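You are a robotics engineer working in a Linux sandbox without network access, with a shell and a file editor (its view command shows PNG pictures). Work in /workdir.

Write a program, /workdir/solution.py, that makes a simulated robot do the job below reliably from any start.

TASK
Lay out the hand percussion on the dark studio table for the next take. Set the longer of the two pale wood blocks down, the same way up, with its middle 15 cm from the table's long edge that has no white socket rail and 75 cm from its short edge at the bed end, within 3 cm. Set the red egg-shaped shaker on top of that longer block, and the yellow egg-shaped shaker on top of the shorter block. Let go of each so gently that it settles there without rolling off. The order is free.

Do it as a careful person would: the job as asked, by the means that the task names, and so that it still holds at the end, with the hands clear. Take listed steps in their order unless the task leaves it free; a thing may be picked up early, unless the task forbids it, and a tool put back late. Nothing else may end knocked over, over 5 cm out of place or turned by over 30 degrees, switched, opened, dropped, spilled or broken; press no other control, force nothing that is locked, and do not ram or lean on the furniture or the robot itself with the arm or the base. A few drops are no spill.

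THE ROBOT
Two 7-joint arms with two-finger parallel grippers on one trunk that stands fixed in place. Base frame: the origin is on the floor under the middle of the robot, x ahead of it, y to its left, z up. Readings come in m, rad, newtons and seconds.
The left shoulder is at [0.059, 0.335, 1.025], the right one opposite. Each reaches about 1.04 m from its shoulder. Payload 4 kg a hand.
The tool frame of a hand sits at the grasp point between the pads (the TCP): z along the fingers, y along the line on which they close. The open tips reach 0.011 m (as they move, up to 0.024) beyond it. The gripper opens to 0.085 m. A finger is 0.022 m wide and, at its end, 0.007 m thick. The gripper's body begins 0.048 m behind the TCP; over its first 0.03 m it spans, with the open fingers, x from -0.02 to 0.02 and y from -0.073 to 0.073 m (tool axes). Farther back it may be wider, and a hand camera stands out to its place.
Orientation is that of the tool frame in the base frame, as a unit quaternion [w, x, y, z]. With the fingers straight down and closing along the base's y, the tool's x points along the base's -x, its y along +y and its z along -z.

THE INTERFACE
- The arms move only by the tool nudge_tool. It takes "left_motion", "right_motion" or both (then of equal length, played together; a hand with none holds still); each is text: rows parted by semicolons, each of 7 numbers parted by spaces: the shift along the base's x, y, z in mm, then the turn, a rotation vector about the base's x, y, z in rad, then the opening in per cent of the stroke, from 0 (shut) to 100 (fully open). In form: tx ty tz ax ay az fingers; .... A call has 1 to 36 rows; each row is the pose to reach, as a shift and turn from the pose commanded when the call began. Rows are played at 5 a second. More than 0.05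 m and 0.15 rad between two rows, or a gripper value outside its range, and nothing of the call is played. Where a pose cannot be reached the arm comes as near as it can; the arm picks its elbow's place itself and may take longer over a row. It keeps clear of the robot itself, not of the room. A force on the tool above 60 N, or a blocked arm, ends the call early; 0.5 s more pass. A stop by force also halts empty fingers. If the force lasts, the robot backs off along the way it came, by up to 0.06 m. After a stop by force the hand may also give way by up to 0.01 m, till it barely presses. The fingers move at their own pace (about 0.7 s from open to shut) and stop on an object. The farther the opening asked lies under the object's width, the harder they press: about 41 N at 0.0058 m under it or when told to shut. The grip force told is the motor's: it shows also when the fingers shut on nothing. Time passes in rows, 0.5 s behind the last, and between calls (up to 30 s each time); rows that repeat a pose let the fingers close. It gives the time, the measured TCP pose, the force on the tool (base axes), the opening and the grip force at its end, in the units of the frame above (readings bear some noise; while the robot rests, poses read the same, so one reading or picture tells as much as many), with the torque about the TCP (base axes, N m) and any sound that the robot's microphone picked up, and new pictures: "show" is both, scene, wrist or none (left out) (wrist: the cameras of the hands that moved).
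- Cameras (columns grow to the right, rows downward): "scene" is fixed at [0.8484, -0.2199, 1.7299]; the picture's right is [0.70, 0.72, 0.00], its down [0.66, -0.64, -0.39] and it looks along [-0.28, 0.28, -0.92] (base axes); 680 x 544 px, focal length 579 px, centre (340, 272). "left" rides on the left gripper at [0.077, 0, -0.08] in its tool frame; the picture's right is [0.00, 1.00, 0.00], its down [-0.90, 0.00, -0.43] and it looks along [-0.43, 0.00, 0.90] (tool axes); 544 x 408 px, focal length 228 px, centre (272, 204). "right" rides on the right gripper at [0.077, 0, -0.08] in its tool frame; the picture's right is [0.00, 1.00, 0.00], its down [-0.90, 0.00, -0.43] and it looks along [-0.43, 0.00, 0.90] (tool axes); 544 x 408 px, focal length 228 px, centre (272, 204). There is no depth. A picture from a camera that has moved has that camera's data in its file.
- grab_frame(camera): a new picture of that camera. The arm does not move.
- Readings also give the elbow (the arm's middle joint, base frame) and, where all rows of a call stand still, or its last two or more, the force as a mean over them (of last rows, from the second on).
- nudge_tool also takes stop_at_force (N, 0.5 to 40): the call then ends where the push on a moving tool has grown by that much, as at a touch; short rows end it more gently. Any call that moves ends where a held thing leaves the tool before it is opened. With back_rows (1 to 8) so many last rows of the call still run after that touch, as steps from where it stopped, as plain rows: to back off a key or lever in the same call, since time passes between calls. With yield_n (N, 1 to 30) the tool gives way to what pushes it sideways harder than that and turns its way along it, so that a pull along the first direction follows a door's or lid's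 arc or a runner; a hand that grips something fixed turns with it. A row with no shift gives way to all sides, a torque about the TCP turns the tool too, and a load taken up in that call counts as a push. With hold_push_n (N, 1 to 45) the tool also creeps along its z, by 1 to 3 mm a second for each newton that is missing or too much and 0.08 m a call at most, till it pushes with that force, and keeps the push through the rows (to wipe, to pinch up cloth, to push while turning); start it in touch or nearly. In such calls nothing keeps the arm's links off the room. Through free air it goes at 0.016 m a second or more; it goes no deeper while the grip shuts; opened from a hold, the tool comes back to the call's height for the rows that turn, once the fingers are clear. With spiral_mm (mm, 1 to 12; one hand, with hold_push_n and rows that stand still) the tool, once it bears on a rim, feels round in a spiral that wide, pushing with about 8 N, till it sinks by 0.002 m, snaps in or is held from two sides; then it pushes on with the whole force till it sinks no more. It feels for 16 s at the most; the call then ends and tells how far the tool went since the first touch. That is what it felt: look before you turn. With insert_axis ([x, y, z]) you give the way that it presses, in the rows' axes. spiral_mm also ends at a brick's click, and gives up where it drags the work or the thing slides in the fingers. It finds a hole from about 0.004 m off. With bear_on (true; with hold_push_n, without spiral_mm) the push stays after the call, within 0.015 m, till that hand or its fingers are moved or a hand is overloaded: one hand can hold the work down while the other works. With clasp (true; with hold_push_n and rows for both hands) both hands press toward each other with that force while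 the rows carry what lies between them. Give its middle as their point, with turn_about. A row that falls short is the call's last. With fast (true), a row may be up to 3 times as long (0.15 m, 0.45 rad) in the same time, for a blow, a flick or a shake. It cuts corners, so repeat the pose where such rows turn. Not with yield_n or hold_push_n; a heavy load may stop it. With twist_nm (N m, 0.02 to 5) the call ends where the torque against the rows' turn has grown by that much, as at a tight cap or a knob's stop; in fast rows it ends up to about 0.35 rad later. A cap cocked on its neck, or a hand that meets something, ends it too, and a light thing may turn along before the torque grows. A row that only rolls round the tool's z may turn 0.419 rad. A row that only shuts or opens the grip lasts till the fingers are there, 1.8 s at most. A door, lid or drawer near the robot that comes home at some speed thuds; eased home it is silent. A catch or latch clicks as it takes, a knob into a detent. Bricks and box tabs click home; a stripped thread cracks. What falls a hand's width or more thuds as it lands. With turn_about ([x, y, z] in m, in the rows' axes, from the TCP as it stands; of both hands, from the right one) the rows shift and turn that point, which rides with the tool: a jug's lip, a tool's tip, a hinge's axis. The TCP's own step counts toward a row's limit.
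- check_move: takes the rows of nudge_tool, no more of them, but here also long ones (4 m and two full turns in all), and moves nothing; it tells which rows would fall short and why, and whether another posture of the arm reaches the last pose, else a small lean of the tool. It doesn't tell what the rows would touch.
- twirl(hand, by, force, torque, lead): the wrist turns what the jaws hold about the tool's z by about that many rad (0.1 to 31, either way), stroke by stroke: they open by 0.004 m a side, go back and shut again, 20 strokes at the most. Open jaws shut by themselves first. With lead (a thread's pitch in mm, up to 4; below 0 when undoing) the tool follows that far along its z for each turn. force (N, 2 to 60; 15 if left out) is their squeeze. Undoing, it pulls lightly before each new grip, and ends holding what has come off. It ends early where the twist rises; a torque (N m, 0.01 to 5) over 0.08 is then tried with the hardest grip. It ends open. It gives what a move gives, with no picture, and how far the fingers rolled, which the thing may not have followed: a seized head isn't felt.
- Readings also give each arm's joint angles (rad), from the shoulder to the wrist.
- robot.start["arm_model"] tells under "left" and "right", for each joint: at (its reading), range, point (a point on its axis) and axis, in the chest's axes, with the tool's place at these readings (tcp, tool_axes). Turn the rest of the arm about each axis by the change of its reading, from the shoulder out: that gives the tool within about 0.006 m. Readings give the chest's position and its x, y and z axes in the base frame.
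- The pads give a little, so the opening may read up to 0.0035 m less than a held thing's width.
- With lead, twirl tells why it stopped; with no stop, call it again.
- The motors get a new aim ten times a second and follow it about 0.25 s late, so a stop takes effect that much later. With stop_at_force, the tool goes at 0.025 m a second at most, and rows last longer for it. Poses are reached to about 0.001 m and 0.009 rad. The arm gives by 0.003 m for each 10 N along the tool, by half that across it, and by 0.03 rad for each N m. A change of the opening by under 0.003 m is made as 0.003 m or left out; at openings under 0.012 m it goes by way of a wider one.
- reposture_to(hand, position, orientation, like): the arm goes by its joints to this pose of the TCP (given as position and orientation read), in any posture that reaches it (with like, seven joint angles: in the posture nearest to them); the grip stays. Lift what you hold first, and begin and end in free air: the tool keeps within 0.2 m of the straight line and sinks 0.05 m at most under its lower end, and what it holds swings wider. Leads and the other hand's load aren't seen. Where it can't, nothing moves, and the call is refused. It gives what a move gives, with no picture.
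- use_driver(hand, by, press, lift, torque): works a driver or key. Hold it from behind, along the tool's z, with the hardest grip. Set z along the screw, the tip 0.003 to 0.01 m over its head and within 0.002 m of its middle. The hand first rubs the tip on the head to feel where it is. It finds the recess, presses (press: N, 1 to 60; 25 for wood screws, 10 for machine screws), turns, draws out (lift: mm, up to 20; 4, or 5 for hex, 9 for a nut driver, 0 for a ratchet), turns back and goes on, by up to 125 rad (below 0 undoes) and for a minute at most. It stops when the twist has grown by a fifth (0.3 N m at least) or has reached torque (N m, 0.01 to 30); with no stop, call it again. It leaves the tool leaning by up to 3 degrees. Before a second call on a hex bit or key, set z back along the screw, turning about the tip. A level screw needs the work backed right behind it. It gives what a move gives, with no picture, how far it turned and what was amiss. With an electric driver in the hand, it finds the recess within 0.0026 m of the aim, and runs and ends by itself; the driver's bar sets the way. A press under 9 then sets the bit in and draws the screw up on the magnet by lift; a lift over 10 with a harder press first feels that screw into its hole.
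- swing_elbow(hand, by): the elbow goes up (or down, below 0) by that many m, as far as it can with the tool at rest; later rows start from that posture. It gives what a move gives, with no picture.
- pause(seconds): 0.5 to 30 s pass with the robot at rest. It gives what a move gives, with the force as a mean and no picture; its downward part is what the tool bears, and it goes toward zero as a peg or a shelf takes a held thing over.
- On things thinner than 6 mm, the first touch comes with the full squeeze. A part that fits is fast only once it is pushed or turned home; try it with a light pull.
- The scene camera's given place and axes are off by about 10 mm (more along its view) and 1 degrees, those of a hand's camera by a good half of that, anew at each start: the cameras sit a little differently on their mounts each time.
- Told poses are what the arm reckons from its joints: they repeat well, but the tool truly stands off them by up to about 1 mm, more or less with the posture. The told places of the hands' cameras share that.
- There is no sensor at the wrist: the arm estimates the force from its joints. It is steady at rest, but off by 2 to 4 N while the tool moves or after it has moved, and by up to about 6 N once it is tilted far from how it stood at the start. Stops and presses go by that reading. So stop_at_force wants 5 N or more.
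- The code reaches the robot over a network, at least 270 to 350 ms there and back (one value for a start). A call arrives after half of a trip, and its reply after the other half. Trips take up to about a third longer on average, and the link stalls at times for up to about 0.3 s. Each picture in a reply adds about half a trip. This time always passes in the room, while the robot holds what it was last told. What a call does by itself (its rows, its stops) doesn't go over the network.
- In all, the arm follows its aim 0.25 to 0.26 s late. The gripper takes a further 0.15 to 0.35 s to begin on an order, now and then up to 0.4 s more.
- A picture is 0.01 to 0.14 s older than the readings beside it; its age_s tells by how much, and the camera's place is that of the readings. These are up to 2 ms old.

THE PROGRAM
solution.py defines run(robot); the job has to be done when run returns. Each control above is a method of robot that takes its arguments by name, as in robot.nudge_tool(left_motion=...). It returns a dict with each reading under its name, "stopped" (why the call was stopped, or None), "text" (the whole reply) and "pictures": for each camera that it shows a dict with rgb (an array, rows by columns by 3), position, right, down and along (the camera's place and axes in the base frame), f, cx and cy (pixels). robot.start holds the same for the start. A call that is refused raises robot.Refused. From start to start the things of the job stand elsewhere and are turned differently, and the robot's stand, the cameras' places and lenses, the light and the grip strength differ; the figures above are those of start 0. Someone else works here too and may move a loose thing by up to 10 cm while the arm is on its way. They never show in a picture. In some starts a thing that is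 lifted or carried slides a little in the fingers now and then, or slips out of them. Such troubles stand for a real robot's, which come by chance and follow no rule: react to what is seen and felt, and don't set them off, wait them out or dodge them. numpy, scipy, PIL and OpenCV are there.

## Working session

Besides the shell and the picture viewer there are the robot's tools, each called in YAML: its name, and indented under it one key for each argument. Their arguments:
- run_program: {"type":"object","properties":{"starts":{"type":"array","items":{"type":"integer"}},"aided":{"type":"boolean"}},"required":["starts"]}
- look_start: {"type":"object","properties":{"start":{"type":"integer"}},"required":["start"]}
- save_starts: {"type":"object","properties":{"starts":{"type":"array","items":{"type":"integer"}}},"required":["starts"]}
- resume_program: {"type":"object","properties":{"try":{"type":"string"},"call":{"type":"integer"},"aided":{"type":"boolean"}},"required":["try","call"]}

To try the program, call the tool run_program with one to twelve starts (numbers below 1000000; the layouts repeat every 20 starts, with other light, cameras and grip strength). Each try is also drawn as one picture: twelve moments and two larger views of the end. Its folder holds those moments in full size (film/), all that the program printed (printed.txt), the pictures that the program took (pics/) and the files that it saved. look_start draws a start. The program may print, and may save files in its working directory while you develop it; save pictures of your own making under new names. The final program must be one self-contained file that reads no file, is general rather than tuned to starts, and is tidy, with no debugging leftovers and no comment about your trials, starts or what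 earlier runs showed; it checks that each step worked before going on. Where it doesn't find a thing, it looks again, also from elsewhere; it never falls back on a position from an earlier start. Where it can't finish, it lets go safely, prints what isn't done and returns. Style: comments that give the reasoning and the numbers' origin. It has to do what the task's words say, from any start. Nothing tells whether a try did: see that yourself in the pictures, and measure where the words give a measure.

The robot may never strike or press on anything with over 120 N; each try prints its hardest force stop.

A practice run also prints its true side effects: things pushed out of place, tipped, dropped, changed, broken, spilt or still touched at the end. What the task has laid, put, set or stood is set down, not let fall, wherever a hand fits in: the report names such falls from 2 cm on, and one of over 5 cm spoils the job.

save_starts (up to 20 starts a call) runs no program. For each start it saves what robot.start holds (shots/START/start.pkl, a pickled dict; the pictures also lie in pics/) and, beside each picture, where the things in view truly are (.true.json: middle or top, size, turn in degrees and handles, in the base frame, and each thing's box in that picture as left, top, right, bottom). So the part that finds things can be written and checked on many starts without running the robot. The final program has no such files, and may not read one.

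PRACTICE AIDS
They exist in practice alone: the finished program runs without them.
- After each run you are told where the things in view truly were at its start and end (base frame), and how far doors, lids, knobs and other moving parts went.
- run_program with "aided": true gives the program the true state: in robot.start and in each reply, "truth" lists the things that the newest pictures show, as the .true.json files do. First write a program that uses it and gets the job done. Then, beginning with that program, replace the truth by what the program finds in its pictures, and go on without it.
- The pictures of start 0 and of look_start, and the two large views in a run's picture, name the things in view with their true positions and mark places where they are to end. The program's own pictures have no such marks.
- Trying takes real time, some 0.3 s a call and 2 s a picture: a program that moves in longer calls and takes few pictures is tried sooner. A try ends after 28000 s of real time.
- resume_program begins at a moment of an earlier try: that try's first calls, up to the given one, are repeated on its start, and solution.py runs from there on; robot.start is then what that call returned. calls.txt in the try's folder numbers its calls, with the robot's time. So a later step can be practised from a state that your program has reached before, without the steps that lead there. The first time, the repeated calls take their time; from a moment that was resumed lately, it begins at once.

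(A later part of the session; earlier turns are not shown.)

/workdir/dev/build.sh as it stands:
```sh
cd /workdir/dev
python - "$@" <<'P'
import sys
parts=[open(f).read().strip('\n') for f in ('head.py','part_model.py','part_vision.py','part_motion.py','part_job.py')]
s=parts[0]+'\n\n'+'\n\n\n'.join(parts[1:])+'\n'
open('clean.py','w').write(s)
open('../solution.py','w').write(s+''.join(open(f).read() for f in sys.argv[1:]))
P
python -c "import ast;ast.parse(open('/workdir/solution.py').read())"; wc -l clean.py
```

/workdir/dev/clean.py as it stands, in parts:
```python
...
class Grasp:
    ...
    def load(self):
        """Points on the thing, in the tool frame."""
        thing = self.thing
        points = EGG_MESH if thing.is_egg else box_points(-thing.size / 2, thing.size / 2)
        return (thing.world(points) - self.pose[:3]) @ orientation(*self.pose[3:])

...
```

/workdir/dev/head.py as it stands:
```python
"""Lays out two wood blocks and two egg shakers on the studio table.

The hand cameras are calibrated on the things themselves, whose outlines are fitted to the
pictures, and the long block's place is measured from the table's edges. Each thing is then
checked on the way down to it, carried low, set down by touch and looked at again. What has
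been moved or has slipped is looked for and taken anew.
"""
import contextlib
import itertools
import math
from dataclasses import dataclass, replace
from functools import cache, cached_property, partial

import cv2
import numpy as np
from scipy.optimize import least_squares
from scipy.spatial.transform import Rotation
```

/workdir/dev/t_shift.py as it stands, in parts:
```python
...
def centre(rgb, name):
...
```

run_program:
  starts: [457,430,434,445]

```text
start 457: the program ran to its end; ended at 363 s after 149 calls; force stops 0; side effects: none; picture: runs/061_start457/film.png
truly, at the start (base frame, m): wood block middle [0.685, -0.492, 0.746], turned 20.0 degrees; studio table front top [0.73, 0.01, 0.725], turned 0.0 degrees; egg shaker middle [0.713, -0.11, 0.752], turned 12.0 degrees; egg shaker middle [0.62, 0.042, 0.752], turned -90.0 degrees; wood block middle [0.76, 0.205, 0.746], turned -82.0 degrees; egg shaker middle [0.67, 0.13, 0.752], turned 0.0 degrees; rechargeable battery middle [0.897, -0.429, 0.735], turned -90.0 degrees
truly, at the end (base frame, m): wood block middle [0.752, 0.02, 0.746], turned 25.0 degrees; studio table front top [0.73, 0.01, 0.725], turned 0.0 degrees; egg shaker middle [0.75, 0.023, 0.795], turned 1.0 degrees; egg shaker middle [0.76, 0.205, 0.795], turned -95.0 degrees; wood block middle [0.76, 0.205, 0.746], turned -82.0 degrees; egg shaker middle [0.67, 0.13, 0.752], turned 0.0 degrees; rechargeable battery middle [0.897, -0.429, 0.735], turned -90.0 degrees; cassette middle [0.915, 0.39, 0.731], turned -86.0 degrees; rechargeable battery middle [0.925, -0.429, 0.735], turned -90.0 degrees; purple instrument cable plug middle [0.941, -0.335, 0.731], turned -91.0 degrees; drum machine step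 eight button middle [0.923, 0.512, 0.768], slid to -0.0 (shut 0.0, open 0.003); red patch cable plug middle [0.929, 0.236, 0.729], turned -91.0 degrees; purple instrument cable plug middle [0.941, -0.265, 0.731], turned 91.0 degrees; parts tray middle [0.925, -0.46, 0.734], turned -90.0 degrees; drum machine step seven button middle [0.923, 0.54, 0.768], slid to -0.0 (shut 0.0, open 0.003); nine volt battery middle [0.925, -0.495, 0.737], turned 0.0 degrees
truly, parts that move: drum machine step eight button slides from 0 (shut) to 3 (open) mm: -0 at the start, -0 to -0 on the way, -0 at the end; drum machine step seven button slides from 0 (shut) to 3 (open) mm: -0 at the start, -0 to -0 on the way, -0 at the end; practice pad power button slides from 0 (shut) to 3 (open) mm: -0 at the start, -0 to -0 on the way, -0 at the end; drum machine step one button slides from 0 (shut) to 3 (open) mm: -0 at the start, -0 to -0 on the way, -0 at the end; drum machine step two button slides from 0 (shut) to 3 (open) mm: -0 at the start, -0 to -0 on the way, -0 at the end; drum machine step three button slides from 0 (shut) to 3 (open) mm: -0 at the start, -0 to -0 on the way, -0 at the end; drum machine step four button slides from 0 (shut) to 3 (open) mm: -0 at the start, -0 to -0 on the way, -0 at the end; drum machine step five button slides from 0 (shut) to 3 (open) mm: -0 at the start, -0 to -0 on the way, -0 at the end
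the yellow egg has slid in the fingers and is set down beside its block
  aside at [ 0.75  0.38  0.76 -0.53  0.35]
   STOP 216.3 ['transfer', 'bring', 'carry'] stopped in row 12 (right hand): the held thing left the tool; the commanded pose is now the measured one
the long block is not in the fingers
the red egg has slid in the fingers and is set down beside its block
  aside at [ 0.75 -0.14  0.76 -0.35  0.44]
done: the yellow egg is on the short block
done: the long block is at its place
done: the red egg is on the long block
t 363.0 calls 150 cpu 38

start 430: the program ran to its end; ended at 367 s after 166 calls; force stops 0; side effects: none; picture: runs/061_start430/film.png
truly, at the start (base frame, m): wood block middle [0.838, -0.22, 0.746], turned 20.0 degrees; studio table front top [0.78, -0.04, 0.725], turned 0.0 degrees; egg shaker middle [0.672, -0.208, 0.752], turned -28.0 degrees; egg shaker middle [0.825, 0.156, 0.752], turned 109.0 degrees; wood block middle [0.829, 0.484, 0.746], turned 91.0 degrees; egg shaker middle [0.72, 0.08, 0.752], turned 0.0 degrees
truly, at the end (base frame, m): wood block middle [0.8, -0.03, 0.746], turned 20.0 degrees; studio table front top [0.78, -0.04, 0.725], turned 0.0 degrees; egg shaker middle [0.798, -0.029, 0.795], turned -29.0 degrees; egg shaker middle [0.829, 0.484, 0.786], turned 98.0 degrees; wood block middle [0.829, 0.484, 0.746], turned 91.0 degrees; egg shaker middle [0.72, 0.08, 0.752], turned 0.0 degrees; cassette middle [0.965, 0.34, 0.731], turned -86.0 degrees; drum machine step eight button middle [0.973, 0.462, 0.768], slid to -0.0 (shut 0.0, open 0.003); rechargeable battery middle [0.947, -0.479, 0.735], turned -90.0 degrees; drum machine step seven button middle [0.973, 0.49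, 0.768], slid to -0.0 (shut 0.0, open 0.003)
truly, parts that move: drum machine step eight button slides from 0 (shut) to 3 (open) mm: -0 at the start, -0 to -0 on the way, -0 at the end; drum machine step seven button slides from 0 (shut) to 3 (open) mm: -0 at the start, -0 to -0 on the way, -0 at the end; drum machine step six button slides from 0 (shut) to 3 (open) mm: -0 at the start, -0 to -0 on the way, -0 at the end; drum machine step five button slides from 0 (shut) to 3 (open) mm: -0 at the start, -0 to -0 on the way, -0 at the end; drum machine fill button slides from 0 (shut) to 3 (open) mm: -0 at the start, -0 to -0 on the way, -0 at the end; drum machine step four button slides from 0 (shut) to 3 (open) mm: -0 at the start, -0 to -0 on the way, -0 at the end; practice pad power button slides from 0 (shut) to 3 (open) mm: -0 at the start, -0 to -0 on the way, -0 at the end; drum machine step one button slides from 0 (shut) to 3 (open) mm: -0 at the start, -0 to -0 on the way, -0 at the end
the yellow egg has slid in the fingers and is set down beside its block
  aside at [ 0.8   0.31  0.76 -0.17  0.44]
the yellow egg has slid in the fingers and is set down beside its block
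  aside at [ 0.8   0.31  0.76 -0.    0.44]
the yellow egg has slid in the fingers and is set down beside its block
  aside at [ 0.8   0.31  0.76 -0.    0.45]
the red egg has slid in the fingers and is set down beside its block
  aside at [ 0.8  -0.19  0.76 -0.34  0.44]
done: the yellow egg is on the short block
done: the long block is at its place
done: the red egg is on the long block
t 367.3 calls 167 cpu 15

start 434: the program ran to its end; ended at 353 s after 155 calls; force stops 0; side effects: none; picture: runs/061_start434/film.png
truly, at the start (base frame, m): wood block middle [0.685, -0.372, 0.746], turned 20.0 degrees; studio table front top [0.68, 0.01, 0.725], turned 0.0 degrees; egg shaker middle [0.571, -0.199, 0.752], turned -41.0 degrees; egg shaker middle [0.698, 0.373, 0.752], turned 93.0 degrees; wood block middle [0.66, 0.235, 0.746], turned 32.0 degrees; egg shaker middle [0.62, 0.13, 0.752], turned 0.0 degrees
truly, at the end (base frame, m): wood block middle [0.699, 0.022, 0.746], turned 20.0 degrees; studio table front top [0.68, 0.01, 0.725], turned 0.0 degrees; egg shaker middle [0.7, 0.022, 0.795], turned -52.0 degrees; egg shaker middle [0.66, 0.235, 0.795], turned 82.0 degrees; wood block middle [0.66, 0.235, 0.746], turned 32.0 degrees; egg shaker middle [0.62, 0.13, 0.752], turned 0.0 degrees; rechargeable battery middle [0.847, -0.429, 0.735], turned -90.0 degrees; cassette middle [0.865, 0.39, 0.731], turned -86.0 degrees; purple instrument cable plug middle [0.891, -0.335, 0.731], turned -91.0 degrees; rechargeable battery middle [0.875, -0.429, 0.735], turned -90.0 degrees; purple instrument cable plug middle [0.891, -0.265, 0.731], turned 91.0 degrees; red patch cable plug middle [0.879, 0.236, 0.729], turned -91.0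 degrees; parts tray middle [0.875, -0.46, 0.734], turned -90.0 degrees; alkaline battery middle [0.903, -0.429, 0.735], turned -90.0 degrees; green patch cable plug middle [0.879, -0.187, 0.729], turned -91.0 degrees; nine volt battery middle [0.875, -0.495, 0.737], turned 0.0 degrees
truly, parts that move: drum machine step eight button slides from 0 (shut) to 3 (open) mm: -0 at the start, -0 to -0 on the way, -0 at the end; drum machine step seven button slides from 0 (shut) to 3 (open) mm: -0 at the start, -0 to -0 on the way, -0 at the end; practice pad power button slides from 0 (shut) to 3 (open) mm: -0 at the start, -0 to -0 on the way, -0 at the end; drum machine step one button slides from 0 (shut) to 3 (open) mm: -0 at the start, -0 to -0 on the way, -0 at the end; drum machine step two button slides from 0 (shut) to 3 (open) mm: -0 at the start, -0 to -0 on the way, -0 at the end; drum machine step three button slides from 0 (shut) to 3 (open) mm: -0 at the start, -0 to -0 on the way, -0 at the end; drum machine step four button slides from 0 (shut) to 3 (open) mm: -0 at the start, -0 to -0 on the way, -0 at the end; drum machine step five button slides from 0 (shut) to 3 (open) mm: -0 at the start, -0 to -0 on the way, -0 at the end
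the table's near edge is not to be seen
the yellow egg has slid in the fingers and is set down beside its block
  aside at [ 0.7   0.42  0.76 -0.    0.35]
the yellow egg has slid in the fingers and is set down beside its block
  aside at [0.7  0.42 0.76 0.18 0.35]
the red egg has slid in the fingers and is set down beside its block
  aside at [ 0.7  -0.14  0.76 -0.    0.44]
done: the yellow egg is on the short block
done: the long block is at its place
done: the red egg is on the long block
t 353.0 calls 156 cpu 17

start 445: the program ran to its end; ended at 413 s after 178 calls; force stops 0; side effects: none; picture: runs/061_start445/film.png
truly, at the start (base frame, m): wood block middle [0.761, -0.389, 0.746], turned 20.0 degrees; studio table front top [0.78, 0.01, 0.725], turned 0.0 degrees; egg shaker middle [0.898, -0.141, 0.752], turned -70.0 degrees; egg shaker middle [0.671, 0.222, 0.752], turned 47.0 degrees; wood block middle [0.836, 0.224, 0.746], turned 70.0 degrees; egg shaker middle [0.72, 0.13, 0.752], turned 0.0 degrees
truly, at the end (base frame, m): wood block middle [0.801, 0.018, 0.746], turned 20.0 degrees; studio table front top [0.78, 0.01, 0.725], turned 0.0 degrees; egg shaker middle [0.801, 0.019, 0.795], turned -57.0 degrees; egg shaker middle [0.836, 0.225, 0.795], turned 44.0 degrees; wood block middle [0.836, 0.224, 0.746], turned 70.0 degrees; egg shaker middle [0.72, 0.13, 0.752], turned 0.0 degrees; rechargeable battery middle [0.947, -0.429, 0.735], turned -90.0 degrees; cassette middle [0.965, 0.39, 0.731], turned -86.0 degrees; rechargeable battery middle [0.975, -0.429, 0.735], turned -90.0 degrees; purple instrument cable plug middle [0.991, -0.335, 0.731], turned -91.0 degrees
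truly, parts that move: practice pad power button slides from 0 (shut) to 3 (open) mm: -0 at the start, -0 to -0 on the way, -0 at the end; drum machine step one button slides from 0 (shut) to 3 (open) mm: -0 at the start, -0 to -0 on the way, -0 at the end; drum machine step two button slides from 0 (shut) to 3 (open) mm: -0 at the start, -0 to -0 on the way, -0 at the end; drum machine step three button slides from 0 (shut) to 3 (open) mm: -0 at the start, -0 to -0 on the way, -0 at the end; drum machine step four button slides from 0 (shut) to 3 (open) mm: -0 at the start, -0 to -0 on the way, -0 at the end; drum machine step five button slides from 0 (shut) to 3 (open) mm: -0 at the start, -0 to -0 on the way, -0 at the end; drum machine step six button slides from 0 (shut) to 3 (open) mm: -0 at the start, -0 to -0 on the way, -0 at the end; drum machine step seven button slides from 0 (shut) to 3 (open) mm: -0 at the start, -0 to -0 on the way, -0 at the end
the yellow egg has slid in the fingers and is set down beside its block
  aside at [0.8  0.42 0.76 0.35 0.44]
the red egg has slid in the fingers and is set down beside its block
  aside at [ 0.8  -0.14  0.76 -0.17  0.53]
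the red egg has slid in the fingers and is set down beside its block
  aside at [ 0.8  -0.14  0.76  0.17  0.52]
the red egg has slid in the fingers and is set down beside its block
  aside at [ 0.8  -0.14  0.76  0.17  0.52]
done: the yellow egg is on the short block
done: the long block is at its place
done: the red egg is on the long block
t 413.0 calls 179 cpu 15
```

```bash
cd /workdir/dev; bash build.sh >/dev/null; cat > t_slid.py <<'E'
import pickle, glob, cv2, numpy as np, math, sys
from t_shift import centre
for d in sorted(glob.glob('../runs/%s_*' % sys.argv[1])):
    log = pickle.load(open(d+'/log.pkl','rb')); print(d[-3:])
    for i,(tag,k,r) in enumerate(log):
        if 'ease' in tag and 'ease' not in log[i-1][0]:
            side = 'left' if 'left_motion' in k else 'right'
            h = max(j for j in range(i) if 'take_hold' in log[j][0])
            n = 0
            while 'ease' in log[i+n][0]: n += 1
            seq = ' '.join(('A' if 'set_aside' in log[j][0] else '') + ('t' if 'touch' in log[j][0] else '') + '%.1f' % (1000*log[j][2][side+'_opening']) for j in range(h, i))
            js = [j for j in range(i) if side in log[j][2]['pictures']]
            try:
                name = 'y' if side == 'left' else 'r'
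                P = [centre(cv2.imdecode(log[j][2]['pictures'][side]['png'],1), name) for j in (js[-1], i+n-1)]; s = 'settle %.1f %.1f' % tuple((P[1]-P[0])[:2])
            except Exception: s = 'gone'
            print('  ', side[0], i, 'F%.0f' % log[h][2][side+'_grasp_force'], seq, 'n%d' % n, s)
E
python t_slid.py 061
```

```text
430
   l 27 F18 40.1 40.1 38.9 38.9 t38.9 t38.9 A38.9 A38.9 A38.9 At38.9 At38.9 n3 settle -1.1 -1.3
   l 50 F18 40.3 40.3 40.3 40.3 t38.9 t38.9 A38.9 A38.9 A38.9 At38.9 At38.9 n3 settle 0.5 0.5
   l 73 F18 38.9 38.4 38.4 38.4 t38.4 t38.4 A38.4 A38.4 A38.4 At38.4 At38.4 n8 settle 2.1 53.0
   l 96 F18 38.9 38.9 38.9 38.9 t38.9 t38.9 n3 settle 0.1 -1.6
   r 138 F19 41.3 41.3 41.3 41.3 t41.3 t41.3 A41.3 A40.8 A40.8 At40.8 At40.8 n3 settle -0.2 0.2
   r 156 F18 41.5 41.5 41.5 41.5 t41.5 t41.5 n3 settle -0.1 1.3
434
   l 28 F18 41.6 41.6 41.6 41.6 t41.6 t41.6 A41.6 A41.6 A41.6 At41.6 At41.6 n3 settle -0.0 0.1
   l 51 F17 41.6 41.6 41.6 41.3 t41.3 t41.3 A41.3 A40.0 A40.0 At40.0 At40.0 n3 settle 0.4 0.3
   l 69 F19 40.0 40.0 40.0 40.0 t40.0 t40.0 n3 settle -0.2 0.2
   r 87 F18 41.6 41.6 41.6 41.6 t41.6 t41.6 n3 settle 0.1 -0.7
   r 127 F19 41.6 41.6 41.6 41.6 t41.6 t41.6 A41.6 A41.6 A41.6 At41.6 At41.6 n3 settle 1.3 -0.2
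   r 146 F17 41.3 41.3 41.3 41.3 t41.3 t41.3 n3 settle -0.6 -0.0
445
   l 27 F17 39.5 39.5 39.5 39.5 t39.5 t39.2 A39.2 A39.2 A39.2 At39.2 At39.2 n3 settle 0.2 -1.0
   l 45 F19 41.3 41.3 41.3 41.3 t41.3 t41.3 n3 settle 0.0 -0.9
   r 63 F17 40.9 40.9 40.3 40.3 t40.3 t40.3 n3 settle 0.1 0.5
   r 105 F17 40.9 40.9 40.3 40.3 t40.3 t40.3 A40.3 A40.3 A40.3 At40.3 At40.3 n3 settle 0.4 0.2
   r 128 F17 41.3 40.9 40.9 40.3 t40.3 t40.3 A40.3 A39.9 A39.9 At39.9 At39.9 n3 settle 0.1 1.3
   r 151 F18 39.5 39.2 38.8 38.8 t38.8 t38.8 A38.8 A38.5 A38.5 At38.5 At38.5 n3 settle 3.1 0.1
   r 169 F17 38.8 38.8 38.8 38.8 t38.8 t38.8 n3 settle 0.1 -0.2
457
   l 27 F20 40.0 40.0 40.0 40.0 t40.0 t40.0 A40.0 A40.0 A40.0 At39.2 At39.2 n3 settle 0.3 -1.4
   l 45 F20 41.7 41.7 41.7 41.7 t41.7 t41.7 n3 settle -0.5 0.1
   r 67 F19 41.2 41.2 41.2 41.2 t41.2 t41.2 n3 settle 0.7 -0.3
   r 121 F20 40.3 40.3 40.0 40.0 t40.0 t40.0 A40.0 A38.9 A38.9 At38.9 At38.9 n3 settle -0.3 -0.2
   r 140 F20 39.5 39.5 39.5 39.5 t39.5 t39.5 n3 settle 0.1 0.4
```

```bash
cd /workdir && cat dev/build.sh && wc -l solution.py && awk 'length>100' solution.py | head && cat solution.py | sed -n 1,450p
```

```text
cd /workdir/dev
python - "$@" <<'P'
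import sys
parts=[open(f).read().strip('\n') for f in ('head.py','part_model.py','part_vision.py','part_motion.py','part_job.py')]
s=parts[0]+'\n\n'+'\n\n\n'.join(parts[1:])+'\n'
open('clean.py','w').write(s)
open('../solution.py','w').write(s+''.join(open(f).read() for f in sys.argv[1:]))
P
python -c "import ast;ast.parse(open('/workdir/solution.py').read())"; wc -l clean.py
1347 solution.py
"""Lays out two wood blocks and two egg shakers on the studio table.

The hand cameras are calibrated on the things themselves, whose outlines are fitted to the
pictures, and the long block's place is measured from the table's edges. Each thing is then
checked on the way down to it, carried low, set down by touch and looked at again. What has
been moved or has slipped is looked for and taken anew.
"""
import contextlib
import itertools
import math
from dataclasses import dataclass, replace
from functools import cache, cached_property, partial

import cv2
import numpy as np
from scipy.optimize import least_squares
from scipy.spatial.transform import Rotation

# ---------------------------------------------------------------- the things and the hand

# Outer sizes in m: length, width, height.
SIZES = {"long block": (0.160, 0.060, 0.043), "short block": (0.125, 0.060, 0.043)}
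EGG_SIZE = (0.042, 0.042, 0.055)
EGG_WAIST = 0.0255          # height of an egg's widest ring over its small flat foot
LYING = math.radians(96)    # lean of an egg that rests on its side, tip a little down
BLOCKS = tuple(SIZES)
EGGS = ("red egg", "yellow egg", "blue egg")
SIDES = ("left", "right")


def wrap(angle, period=2 * math.pi):
    return (angle + period / 2) % period - period / 2


def egg_mesh():
    """Points on an egg about its middle: two half ellipsoids that meet at the waist."""
    radius, height = EGG_SIZE[0] / 2, EGG_SIZE[2]
    lower = 1.1 * EGG_WAIST     # the foot cuts the last tenth off the lower half
    points = []
    for a in np.linspace(-math.asin(EGG_WAIST / lower), math.pi / 2, 15):
        z = EGG_WAIST + (height - EGG_WAIST if a > 0 else lower) * math.sin(a) - height / 2
        points += [(radius * math.cos(a) * math.cos(b), radius * math.cos(a) * math.sin(b), z)
                   for b in np.arange(28) * math.tau / 28]
    return np.array(points)


EGG_MESH = egg_mesh()
# Corners of a unit box; the first four go round its top.
BOX_MESH = np.array([(x, y, z) for z in (0.5, -0.5)
                     for x, y in ((0.5, 0.5), (-0.5, 0.5), (-0.5, -0.5), (0.5, -0.5))])


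@dataclass(frozen=True, eq=False)
class Thing:
    """A block or an egg. Yaw is the way of a block's length, or of a lying egg's tip."""
    name: str
    centre: np.ndarray
    yaw: float = 0.0
    lean: float = 0.0

    @property
    def is_egg(self):
        return self.name in EGGS

    @property
    def is_round(self):
        return self.is_egg and not self.lean

    @property
    def size(self):
        return np.array(SIZES.get(self.name, EGG_SIZE))

    @property
    def mesh(self):
        return EGG_MESH if self.is_egg else BOX_MESH * self.size

    @property
    def axes(self):
        return Rotation.from_euler("ZY", [self.yaw, self.lean]).as_matrix()

    @property
    def half_height(self):
        # A lying egg rests on a slightly flattened side, 2 mm inside its radius.
        return EGG_SIZE[0] / 2 - 0.002 if self.lean else self.size[2] / 2

    @property
    def foot(self):
        return self.centre[2] - self.half_height

    @property
    def top(self):
        return self.centre[2] + self.half_height

    def world(self, points):
        return self.centre + points @ self.axes.T

    def resting(self, level, place=None):
        """The same thing with its foot on that level, and over that place if one is given."""
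        x, y = (self.centre if place is None else place)[:2]
        return replace(self, centre=np.array([x, y, level + self.half_height]))

    def bears(self, other, margin=0.0):
        """Whether this is a block with that egg on its top, so far in from the rim."""
        offset = (other.centre - self.centre) @ self.axes
        return bool(other.is_egg and not self.is_egg and abs(other.foot - self.top) < 0.005
                    and np.all(abs(offset[:2]) < self.size[:2] / 2 - margin))

    def shift_from(self, other):
        """How far the ends of this thing lie from those of the other, at most."""
        turn = abs(wrap(self.yaw - other.yaw, math.pi)) * (not self.is_round)
        return (math.dist(self.centre, other.centre)
                + (turn + abs(self.lean - other.lean)) * self.size.max() / 2)

    def distance(self, points):
        """Distance to the column under the thing's top: what a hand from above must miss."""
        d = (points - self.centre) @ Rotation.from_euler("Z", self.yaw).as_matrix()
        d = np.concatenate([abs(d[..., :2]), d[..., 2:]], -1)
        # An egg counts as a ball of its radius drawn out along its axis.
        rounding = EGG_SIZE[0] / 2 if self.is_egg else 0.0
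        d = d - ((self.size[::-1] if self.lean else self.size) / 2 - rounding)
        return np.linalg.norm(np.maximum(d, 0), axis=-1) + np.minimum(d.max(-1), 0) - rounding


def hand_boxes(opening):
    """The hand as boxes (low corner, high corner) in the tool frame, fingers first.

    Fingers and palm follow the robot's description: the tips reach 24 mm past the TCP when
    shut and 11 mm when open. The rest is the outline of the hand with a little to spare.
    """
    half, tip = opening / 2, 0.024 - 0.013 * (opening / 0.085) ** 2
    pad = ((-0.011, half, tip - 0.038), (0.011, half + 0.013, tip))
    link = ((-0.020, half, -0.090), (0.020, min(half + 0.035, 0.073), tip - 0.036))

    def mirrored(lo, hi):
        return (lo[0], -hi[1], lo[2]), (hi[0], -lo[1], hi[2])

    return np.array([pad, mirrored(*pad), link, mirrored(*link),
                     ((-0.020, -0.04, -0.090), (0.020, 0.04, -0.048)),     # palm
                     ((-0.040, -0.04, -0.200), (0.040, 0.04, -0.090)),     # wrist
                     ((-0.058, -0.02, -0.125), (-0.030, 0.02, -0.075)),    # box under the wrist
                     ((0.040, -0.02, -0.130), (0.110, 0.02, -0.075))])     # camera


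def box_points(lo, hi):
    """Points on a box's faces, 10 mm apart at most: a quarter of the smallest thing's width."""
    lines = [np.linspace(a, b, math.ceil((b - a) / 0.01) + 1) for a, b in zip(lo, hi)]
    points = np.stack(np.meshgrid(*lines), -1).reshape(-1, 3)
    return points[(np.isclose(points, lo) | np.isclose(points, hi)).any(1)]


# ---------------------------------------------------------------- seeing

# A true match has a quality near 1. Three quarters of an egg's plain outline also fit a small
# box, so a find has to beat that. A block that is only followed up needs less, as one with a
# side missing comes to 0.4 at most.
SURE, LIKELY = 0.82, 0.65


class View:
    """A hand camera's picture, with the camera's told pose corrected by its mount's error.

    The mount is a shift (m) and a rotation vector (rad) in the camera's own axes; None
    stands for a camera that has not been calibrated yet.
    """

    def __init__(self, shot, mount=None):
        self.shot = shot
        self.calibrated = mount is not None
        mount = mount if self.calibrated else np.zeros(6)
        picture = shot.picture
        told = np.column_stack([picture[k] for k in ("right", "down", "along")])
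        self.origin = picture["position"] + told @ mount[:3]
        self.axes = told @ Rotation.from_rotvec(mount[3:]).as_matrix()
        self.f = picture["f"]
        self.middle = np.array([picture["cx"], picture["cy"]]) - 0.5    # counts pixel centres

    def project(self, points):
        v = (points - self.origin) @ self.axes
        return self.middle + self.f * v[..., :2] / np.maximum(v[..., 2:], 0.01)

    def scale(self, point):
        """Pixels to the metre at that point."""
        return self.f / max((point - self.origin) @ self.axes[:, 2], 0.05)

    @cached_property
    def clear(self):
        """1 where the picture shows the room, 0 on its rim and where the hand is in the way."""
        mask = np.zeros(self.shot.rgb.shape[:2], np.uint8)
        mask[3:-3, 3:-3] = 1
        hand = np.zeros_like(mask)
        for part in self.shot.parts:
            pixels = self.project(self.shot.position + part @ self.shot.axes.T)
            cv2.fillConvexPoly(hand, cv2.convexHull(pixels.astype(np.int32)), 1)
        # An uncorrected mount, some 6 mm off, shifts fingers 0.08 m away by about 20 px.
        margin = 3 if self.calibrated else 20
        return mask * (1 - cv2.dilate(hand, np.ones((2 * margin + 1,) * 2, np.uint8)))

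    def shows(self, pixels, name=None):
        """Whether these pixels are unhidden; a block may also lie behind an egg."""
        seen = sample(self.clear, pixels, cv2.INTER_NEAREST) > 0
        if name in BLOCKS:
            seen &= sample(self.shot.eggs, pixels, cv2.INTER_NEAREST) == 0
        return seen


class Shot:
    """A picture, the hand that took it, and the colour maps made from it."""

    def __init__(self, side, picture, position, axes, opening, load=None):
        self.side, self.picture, self.position, self.axes = side, picture, position, axes
        # What blocks the view, as points in the tool frame: fingers, palm and any load.
        self.parts = [(lo + hi) / 2 + BOX_MESH * (hi - lo) for lo, hi in hand_boxes(opening)[:5]]
        self.parts += [] if load is None else [load]
        self.rgb = cv2.GaussianBlur(picture["rgb"].astype(np.float32), (0, 0), 0.7)

    @cached_property
    def contrast(self):
        """For each thing, a map on which it is brighter than the table and the floor.

        A block is both lighter and yellower than the table, whose glare is bluish.
        """
        r, g, b = cv2.split(self.rgb)
        return {"red egg": r - np.maximum(g, b), "yellow egg": np.minimum(r, g) - b,
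                "blue egg": b - r, **dict.fromkeys(BLOCKS, 1.5 * g - b)}

    @cached_property
    def coloured(self):
        """For each thing, where the picture has its colour; hues in degrees.

        The bands leave room for a camera's colour cast. The eggs are far more saturated than
        wood, table or bed. A block is yellowish in shade, and in the light of no hue to speak of.
        """
        hue, sat, val = cv2.split(cv2.cvtColor(self.rgb / 255, cv2.COLOR_RGB2HSV))
        wood = (abs(hue - 55) < 35) & (sat < 0.7) & (val > 0.2) | (val > 0.55) & (sat < 0.25)
        maps = {"red egg": (abs(wrap(hue - 3, 360)) < 13) & (sat > 0.55),
                "yellow egg": (abs(hue - 54) < 17) & (sat > 0.42),
                "blue egg": (abs(hue - 215) < 22) & (sat > 0.45),
                **dict.fromkeys(BLOCKS, wood)}
        return {name: m.astype(np.uint8) for name, m in maps.items()}

    @cached_property
    def eggs(self):
        """Where an egg may hide a block: strong egg colours, widened by the blur of a rim."""
        strong = self.rgb.min(2) < 0.3 * self.rgb.max(2)
        mask = np.max([self.coloured[name] for name in EGGS], 0) * strong
        mask = cv2.morphologyEx(mask, cv2.MORPH_OPEN, np.ones((7, 7), np.uint8))
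        return cv2.dilate(mask, np.ones((7, 7), np.uint8))


def sample(image, pixels, how=cv2.INTER_LINEAR):
    """The image at these pixels, 0 outside it."""
    grid = np.clip(np.atleast_2d(pixels), -9, 9999).astype(np.float32)
    values = cv2.remap(image, grid.reshape(len(grid), -1, 2), None, how)
    return values.reshape(pixels.shape[:-1] + image.shape[2:])


def outline(thing, view):
    """The silhouette that the thing would show.

    Gives points in the thing's frame, their outward normals in the picture and, for a block,
    the side that each belongs to: 0 to 3 round the block, -1 on an upright edge.
    """
    mesh = thing.mesh
    pixels = view.project(thing.world(mesh))
    hull = cv2.convexHull(pixels.astype(np.float32), returnPoints=False)[:, 0]
    inside = pixels[hull].mean(0)
    points, normals, labels = [], [], []
    for i, j in zip(hull, np.roll(hull, 1)):
        count = 2 if thing.is_egg else round(np.linalg.norm(mesh[j] - mesh[i]) / 0.005)
        normal = (pixels[j] - pixels[i])[::-1] * [1, -1]
        normal *= np.sign(normal @ (pixels[i] - inside)) / (np.linalg.norm(normal) + 1e-9)
        points += [mesh[i] + (mesh[j] - mesh[i]) * k / count for k in range(1, count)]
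        normals += [normal] * (count - 1)
        labels += [{1: i % 4, 3: j % 4}.get((j - i) % 4, -1)] * (count - 1)
    return np.array(points), np.array(normals), np.array(labels)


@dataclass(eq=False)
class Sighting:
    """A thing's outline matched to the edges of one picture."""
    thing: Thing
    view: View
    points: np.ndarray      # the unhidden part of the outline, in the thing's frame
    normals: np.ndarray
    labels: np.ndarray
    found: np.ndarray       # pixel of the edge found for each point
    sharp: np.ndarray       # whether that is a real edge
    share: float            # how much of the outline is unhidden

    def misses(self, thing=None, view=None):
        """Pixels by which the outline lies outside the edges found."""
        pixels = (view or self.view).project((thing or self.thing).world(self.points))
        return np.sum((pixels - self.found) * self.normals, 1)

    @cached_property
    def hits(self):
        """Outline points with an edge within the blur (px) and the model's error (m).

        A block's bevels blur its outline more than an egg's.
        """
        blur, error = (0.6, 0.0005) if self.thing.is_egg else (1.0, 0.0007)
        return self.sharp & (abs(self.misses()) < blur + error * self.view.scale(self.thing.centre))

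    @cached_property
    def quality(self):
        """Share of the outline that is borne out, times the share of the face in its colour."""
        thing, view = self.thing, self.view
        if self.share < 0.4:
            return 0.0
        if thing.is_egg:
            face, edges = np.vstack([self.points * k for k in (0.4, 0.6, 0.8)]), self.hits.mean()
        else:
            face = box_points(*(thing.size * [(-0.45, -0.4, 0.5), (0.45, 0.4, 0.5)]))
            # Each side counts alike, so that a wrong length shows in its missing end.
            sides = [self.hits[self.labels == k].mean() for k in range(4) if self.shows_side(k)]
            edges = (np.mean(sides) + min(sides)) / 2 if len(sides) >= 3 else 0.0
        pixels = view.project(thing.world(face))
        colour = sample(view.shot.coloured[thing.name], pixels, cv2.INTER_NEAREST)
        seen = view.shows(pixels, thing.name)
        # A highlight may bleach half of an egg's face.
        return edges * min(1.0, colour[seen].sum() / (seen.sum() + 1) * (1 + thing.is_egg))

    def on(self, level):
        """The thing slid along the line of sight till its foot is on that level.

        Blur and glare change a thing's apparent size, and so its range, but not its direction.
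        """
        sight = self.thing.centre - self.view.origin
        return self.thing.resting(
            level, self.thing.centre + sight * (level - self.thing.foot) / sight[2])

    def shows_side(self, label):
        return np.sum(self.labels == label) >= 3

    @property
    def whole(self):
        """Whether enough of it shows to know it without having seen it before."""
        return self.share > 0.7 if self.thing.is_egg else all(map(self.shows_side, range(4)))


def match(thing, view, reach):
    """Looks across the outline, reach (m) to either side, for the steepest fall in contrast."""
    points, normals, labels = outline(thing, view)
    pixels = view.project(thing.world(points))
    seen = view.shows(pixels, thing.name)
    reach = max(reach * view.scale(thing.centre), 2.0)
    steps = np.arange(-reach - 1, reach + 1.01, 0.25)
    lines = pixels[:, None] + steps[:, None] * normals[:, None]
    profile = sample(view.shot.contrast[thing.name], lines)
    fall = (profile[:, :-8] - profile[:, 8:]) * view.shows(lines[:, 4:-4], thing.name)
    best = np.argmax(fall * np.exp(-0.5 * (steps[4:-4] / reach) ** 2), 1)
    rows = np.arange(len(best))
    # 10 levels over 2 px is several times the grain; a fall at the line's end is no edge.
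    sharp = (fall[rows, best] > 10) & (best > 0) & (best < fall.shape[1] - 1)
    found = lines[rows, best + 4]
    return Sighting(thing, view, points[seen], normals[seen], labels[seen], found[seen],
                    sharp[seen], seen.mean())


def fit(thing, view, reaches=(0.014, 0.007, 0.003, 0.002)):
    """Shifts and turns the thing onto the picture's edges, searching ever more narrowly."""
    free = np.array([True, True, True, not thing.is_round])
    units = np.array([0.001, 0.001, 0.001, 0.02])     # 0.02 rad moves an end by about 1 mm

    def moved(x):
        step = np.zeros(4)
        step[free] = x * units[free]
        return replace(thing, centre=thing.centre + step[:3], yaw=thing.yaw + step[3])

    for reach in reaches:
        sighting = match(thing, view, reach)
        if sighting.sharp.sum() < 8:
            return sighting
        # The slight pull toward the start holds what a partly hidden outline leaves open.
        result = least_squares(
            lambda x: np.append(sighting.misses(moved(x))[sighting.sharp], 0.05 * x),
            np.zeros(free.sum()), loss="cauchy", f_scale=reach * view.scale(thing.centre) / 3,
            max_nfev=8)
        thing = moved(result.x)
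    return match(thing, view, reaches[-1])


def candidates(name, view, level, allowed, count=4):
    """Likely poses of a thing on that level, from a top view of the picture's contrast map.

    The best are where the thing's footprint is bright against a 12 mm band around it.
    """
    cell, half = 0.004, 150     # 1.2 m across, about all that a hand camera sees of the table
    thing = Thing(name, np.zeros(3)).resting(level)
    axis = np.arange(-half, half + 1) * cell
    x, y = np.meshgrid(view.origin[0] + axis, view.origin[1] + axis)
    height = thing.centre[2] if thing.is_egg else thing.top
    pixels = view.project(np.dstack([x, y, np.full_like(x, height)]))
    seen = view.shows(pixels, name).astype(np.float32)
    plan = sample(view.shot.contrast[name], pixels) * seen
    tint = sample(view.shot.coloured[name], pixels, cv2.INTER_NEAREST) * seen
    near = axis[abs(axis) <= thing.size[0] / 2 + 0.024]
    patch = np.dstack([*np.meshgrid(near, near), np.zeros((len(near),) * 2)])
    yaws = [0.0] if thing.is_egg else np.radians(np.arange(0, 180, 7.5))

    def mean_over(image, region):
        return cv2.filter2D(image, -1, (region / region.sum()).astype(np.float32))

    scores = []
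    for yaw in yaws:
        gap = replace(thing, yaw=yaw).distance(patch)
        inside, band = gap < -0.002, (gap > 0.002) & (gap < 0.014)
        share = mean_over(seen, inside)
        step = (mean_over(plan, inside) / (share + 0.01)
                - mean_over(plan, band) / (mean_over(seen, band) + 0.01))
        scores.append(step * mean_over(tint, inside) * (share > 0.6))
    score, best_yaw = np.max(scores, 0) * allowed(np.dstack([x, y])), np.argmax(scores, 0)
    for _ in range(count):
        i = np.unravel_index(score.argmax(), score.shape)
        if score[i] < 8:
            return
        yield replace(thing.resting(level, (x[i], y[i])), yaw=yaws[best_yaw[i]])
        score[np.hypot(x - x[i], y - y[i]) < 0.03] = 0


def search(name, view, level, slack, allowed):
    """The best whole sighting of a thing at an allowed place, or None.

    Its apparent size has to put its foot within slack of that level.
    """
    sightings = []
    for guess in candidates(name, view, level, allowed):
        poses = [fit(guess, view)]
        if guess.is_egg and view.calibrated and poses[0].quality < 0.9 < poses[0].share:
            # In full view, yet not quite the outline of a standing egg: it may have fallen over.
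            poses += [fit(replace(poses[0].thing, lean=LYING, yaw=yaw), view)
                      for yaw in np.arange(6) * math.tau / 6]
        sightings += [s for s in poses
                      if s.quality > SURE and s.whole and abs(s.thing.foot - level) < slack]
    return max(sightings, key=lambda s: s.quality, default=None)


def adjust(sightings, things, level):
    """Both cameras' mount errors, the table's height and the things' places, fitted together.

    A mount error turns with the hand while the things stay put, so views with different
    headings and tilts tell the two apart.
    """
    names = sorted({s.thing.name for s in sightings})

    def unpack(x):
        placed = {}
        for name, (dx, dy, turn) in zip(names, x[17:].reshape(-1, 3)):
            thing = things[name].resting(level + x[12], things[name].centre[:2] + [dx, dy])
            placed[name] = replace(thing, yaw=thing.yaw + turn)
```

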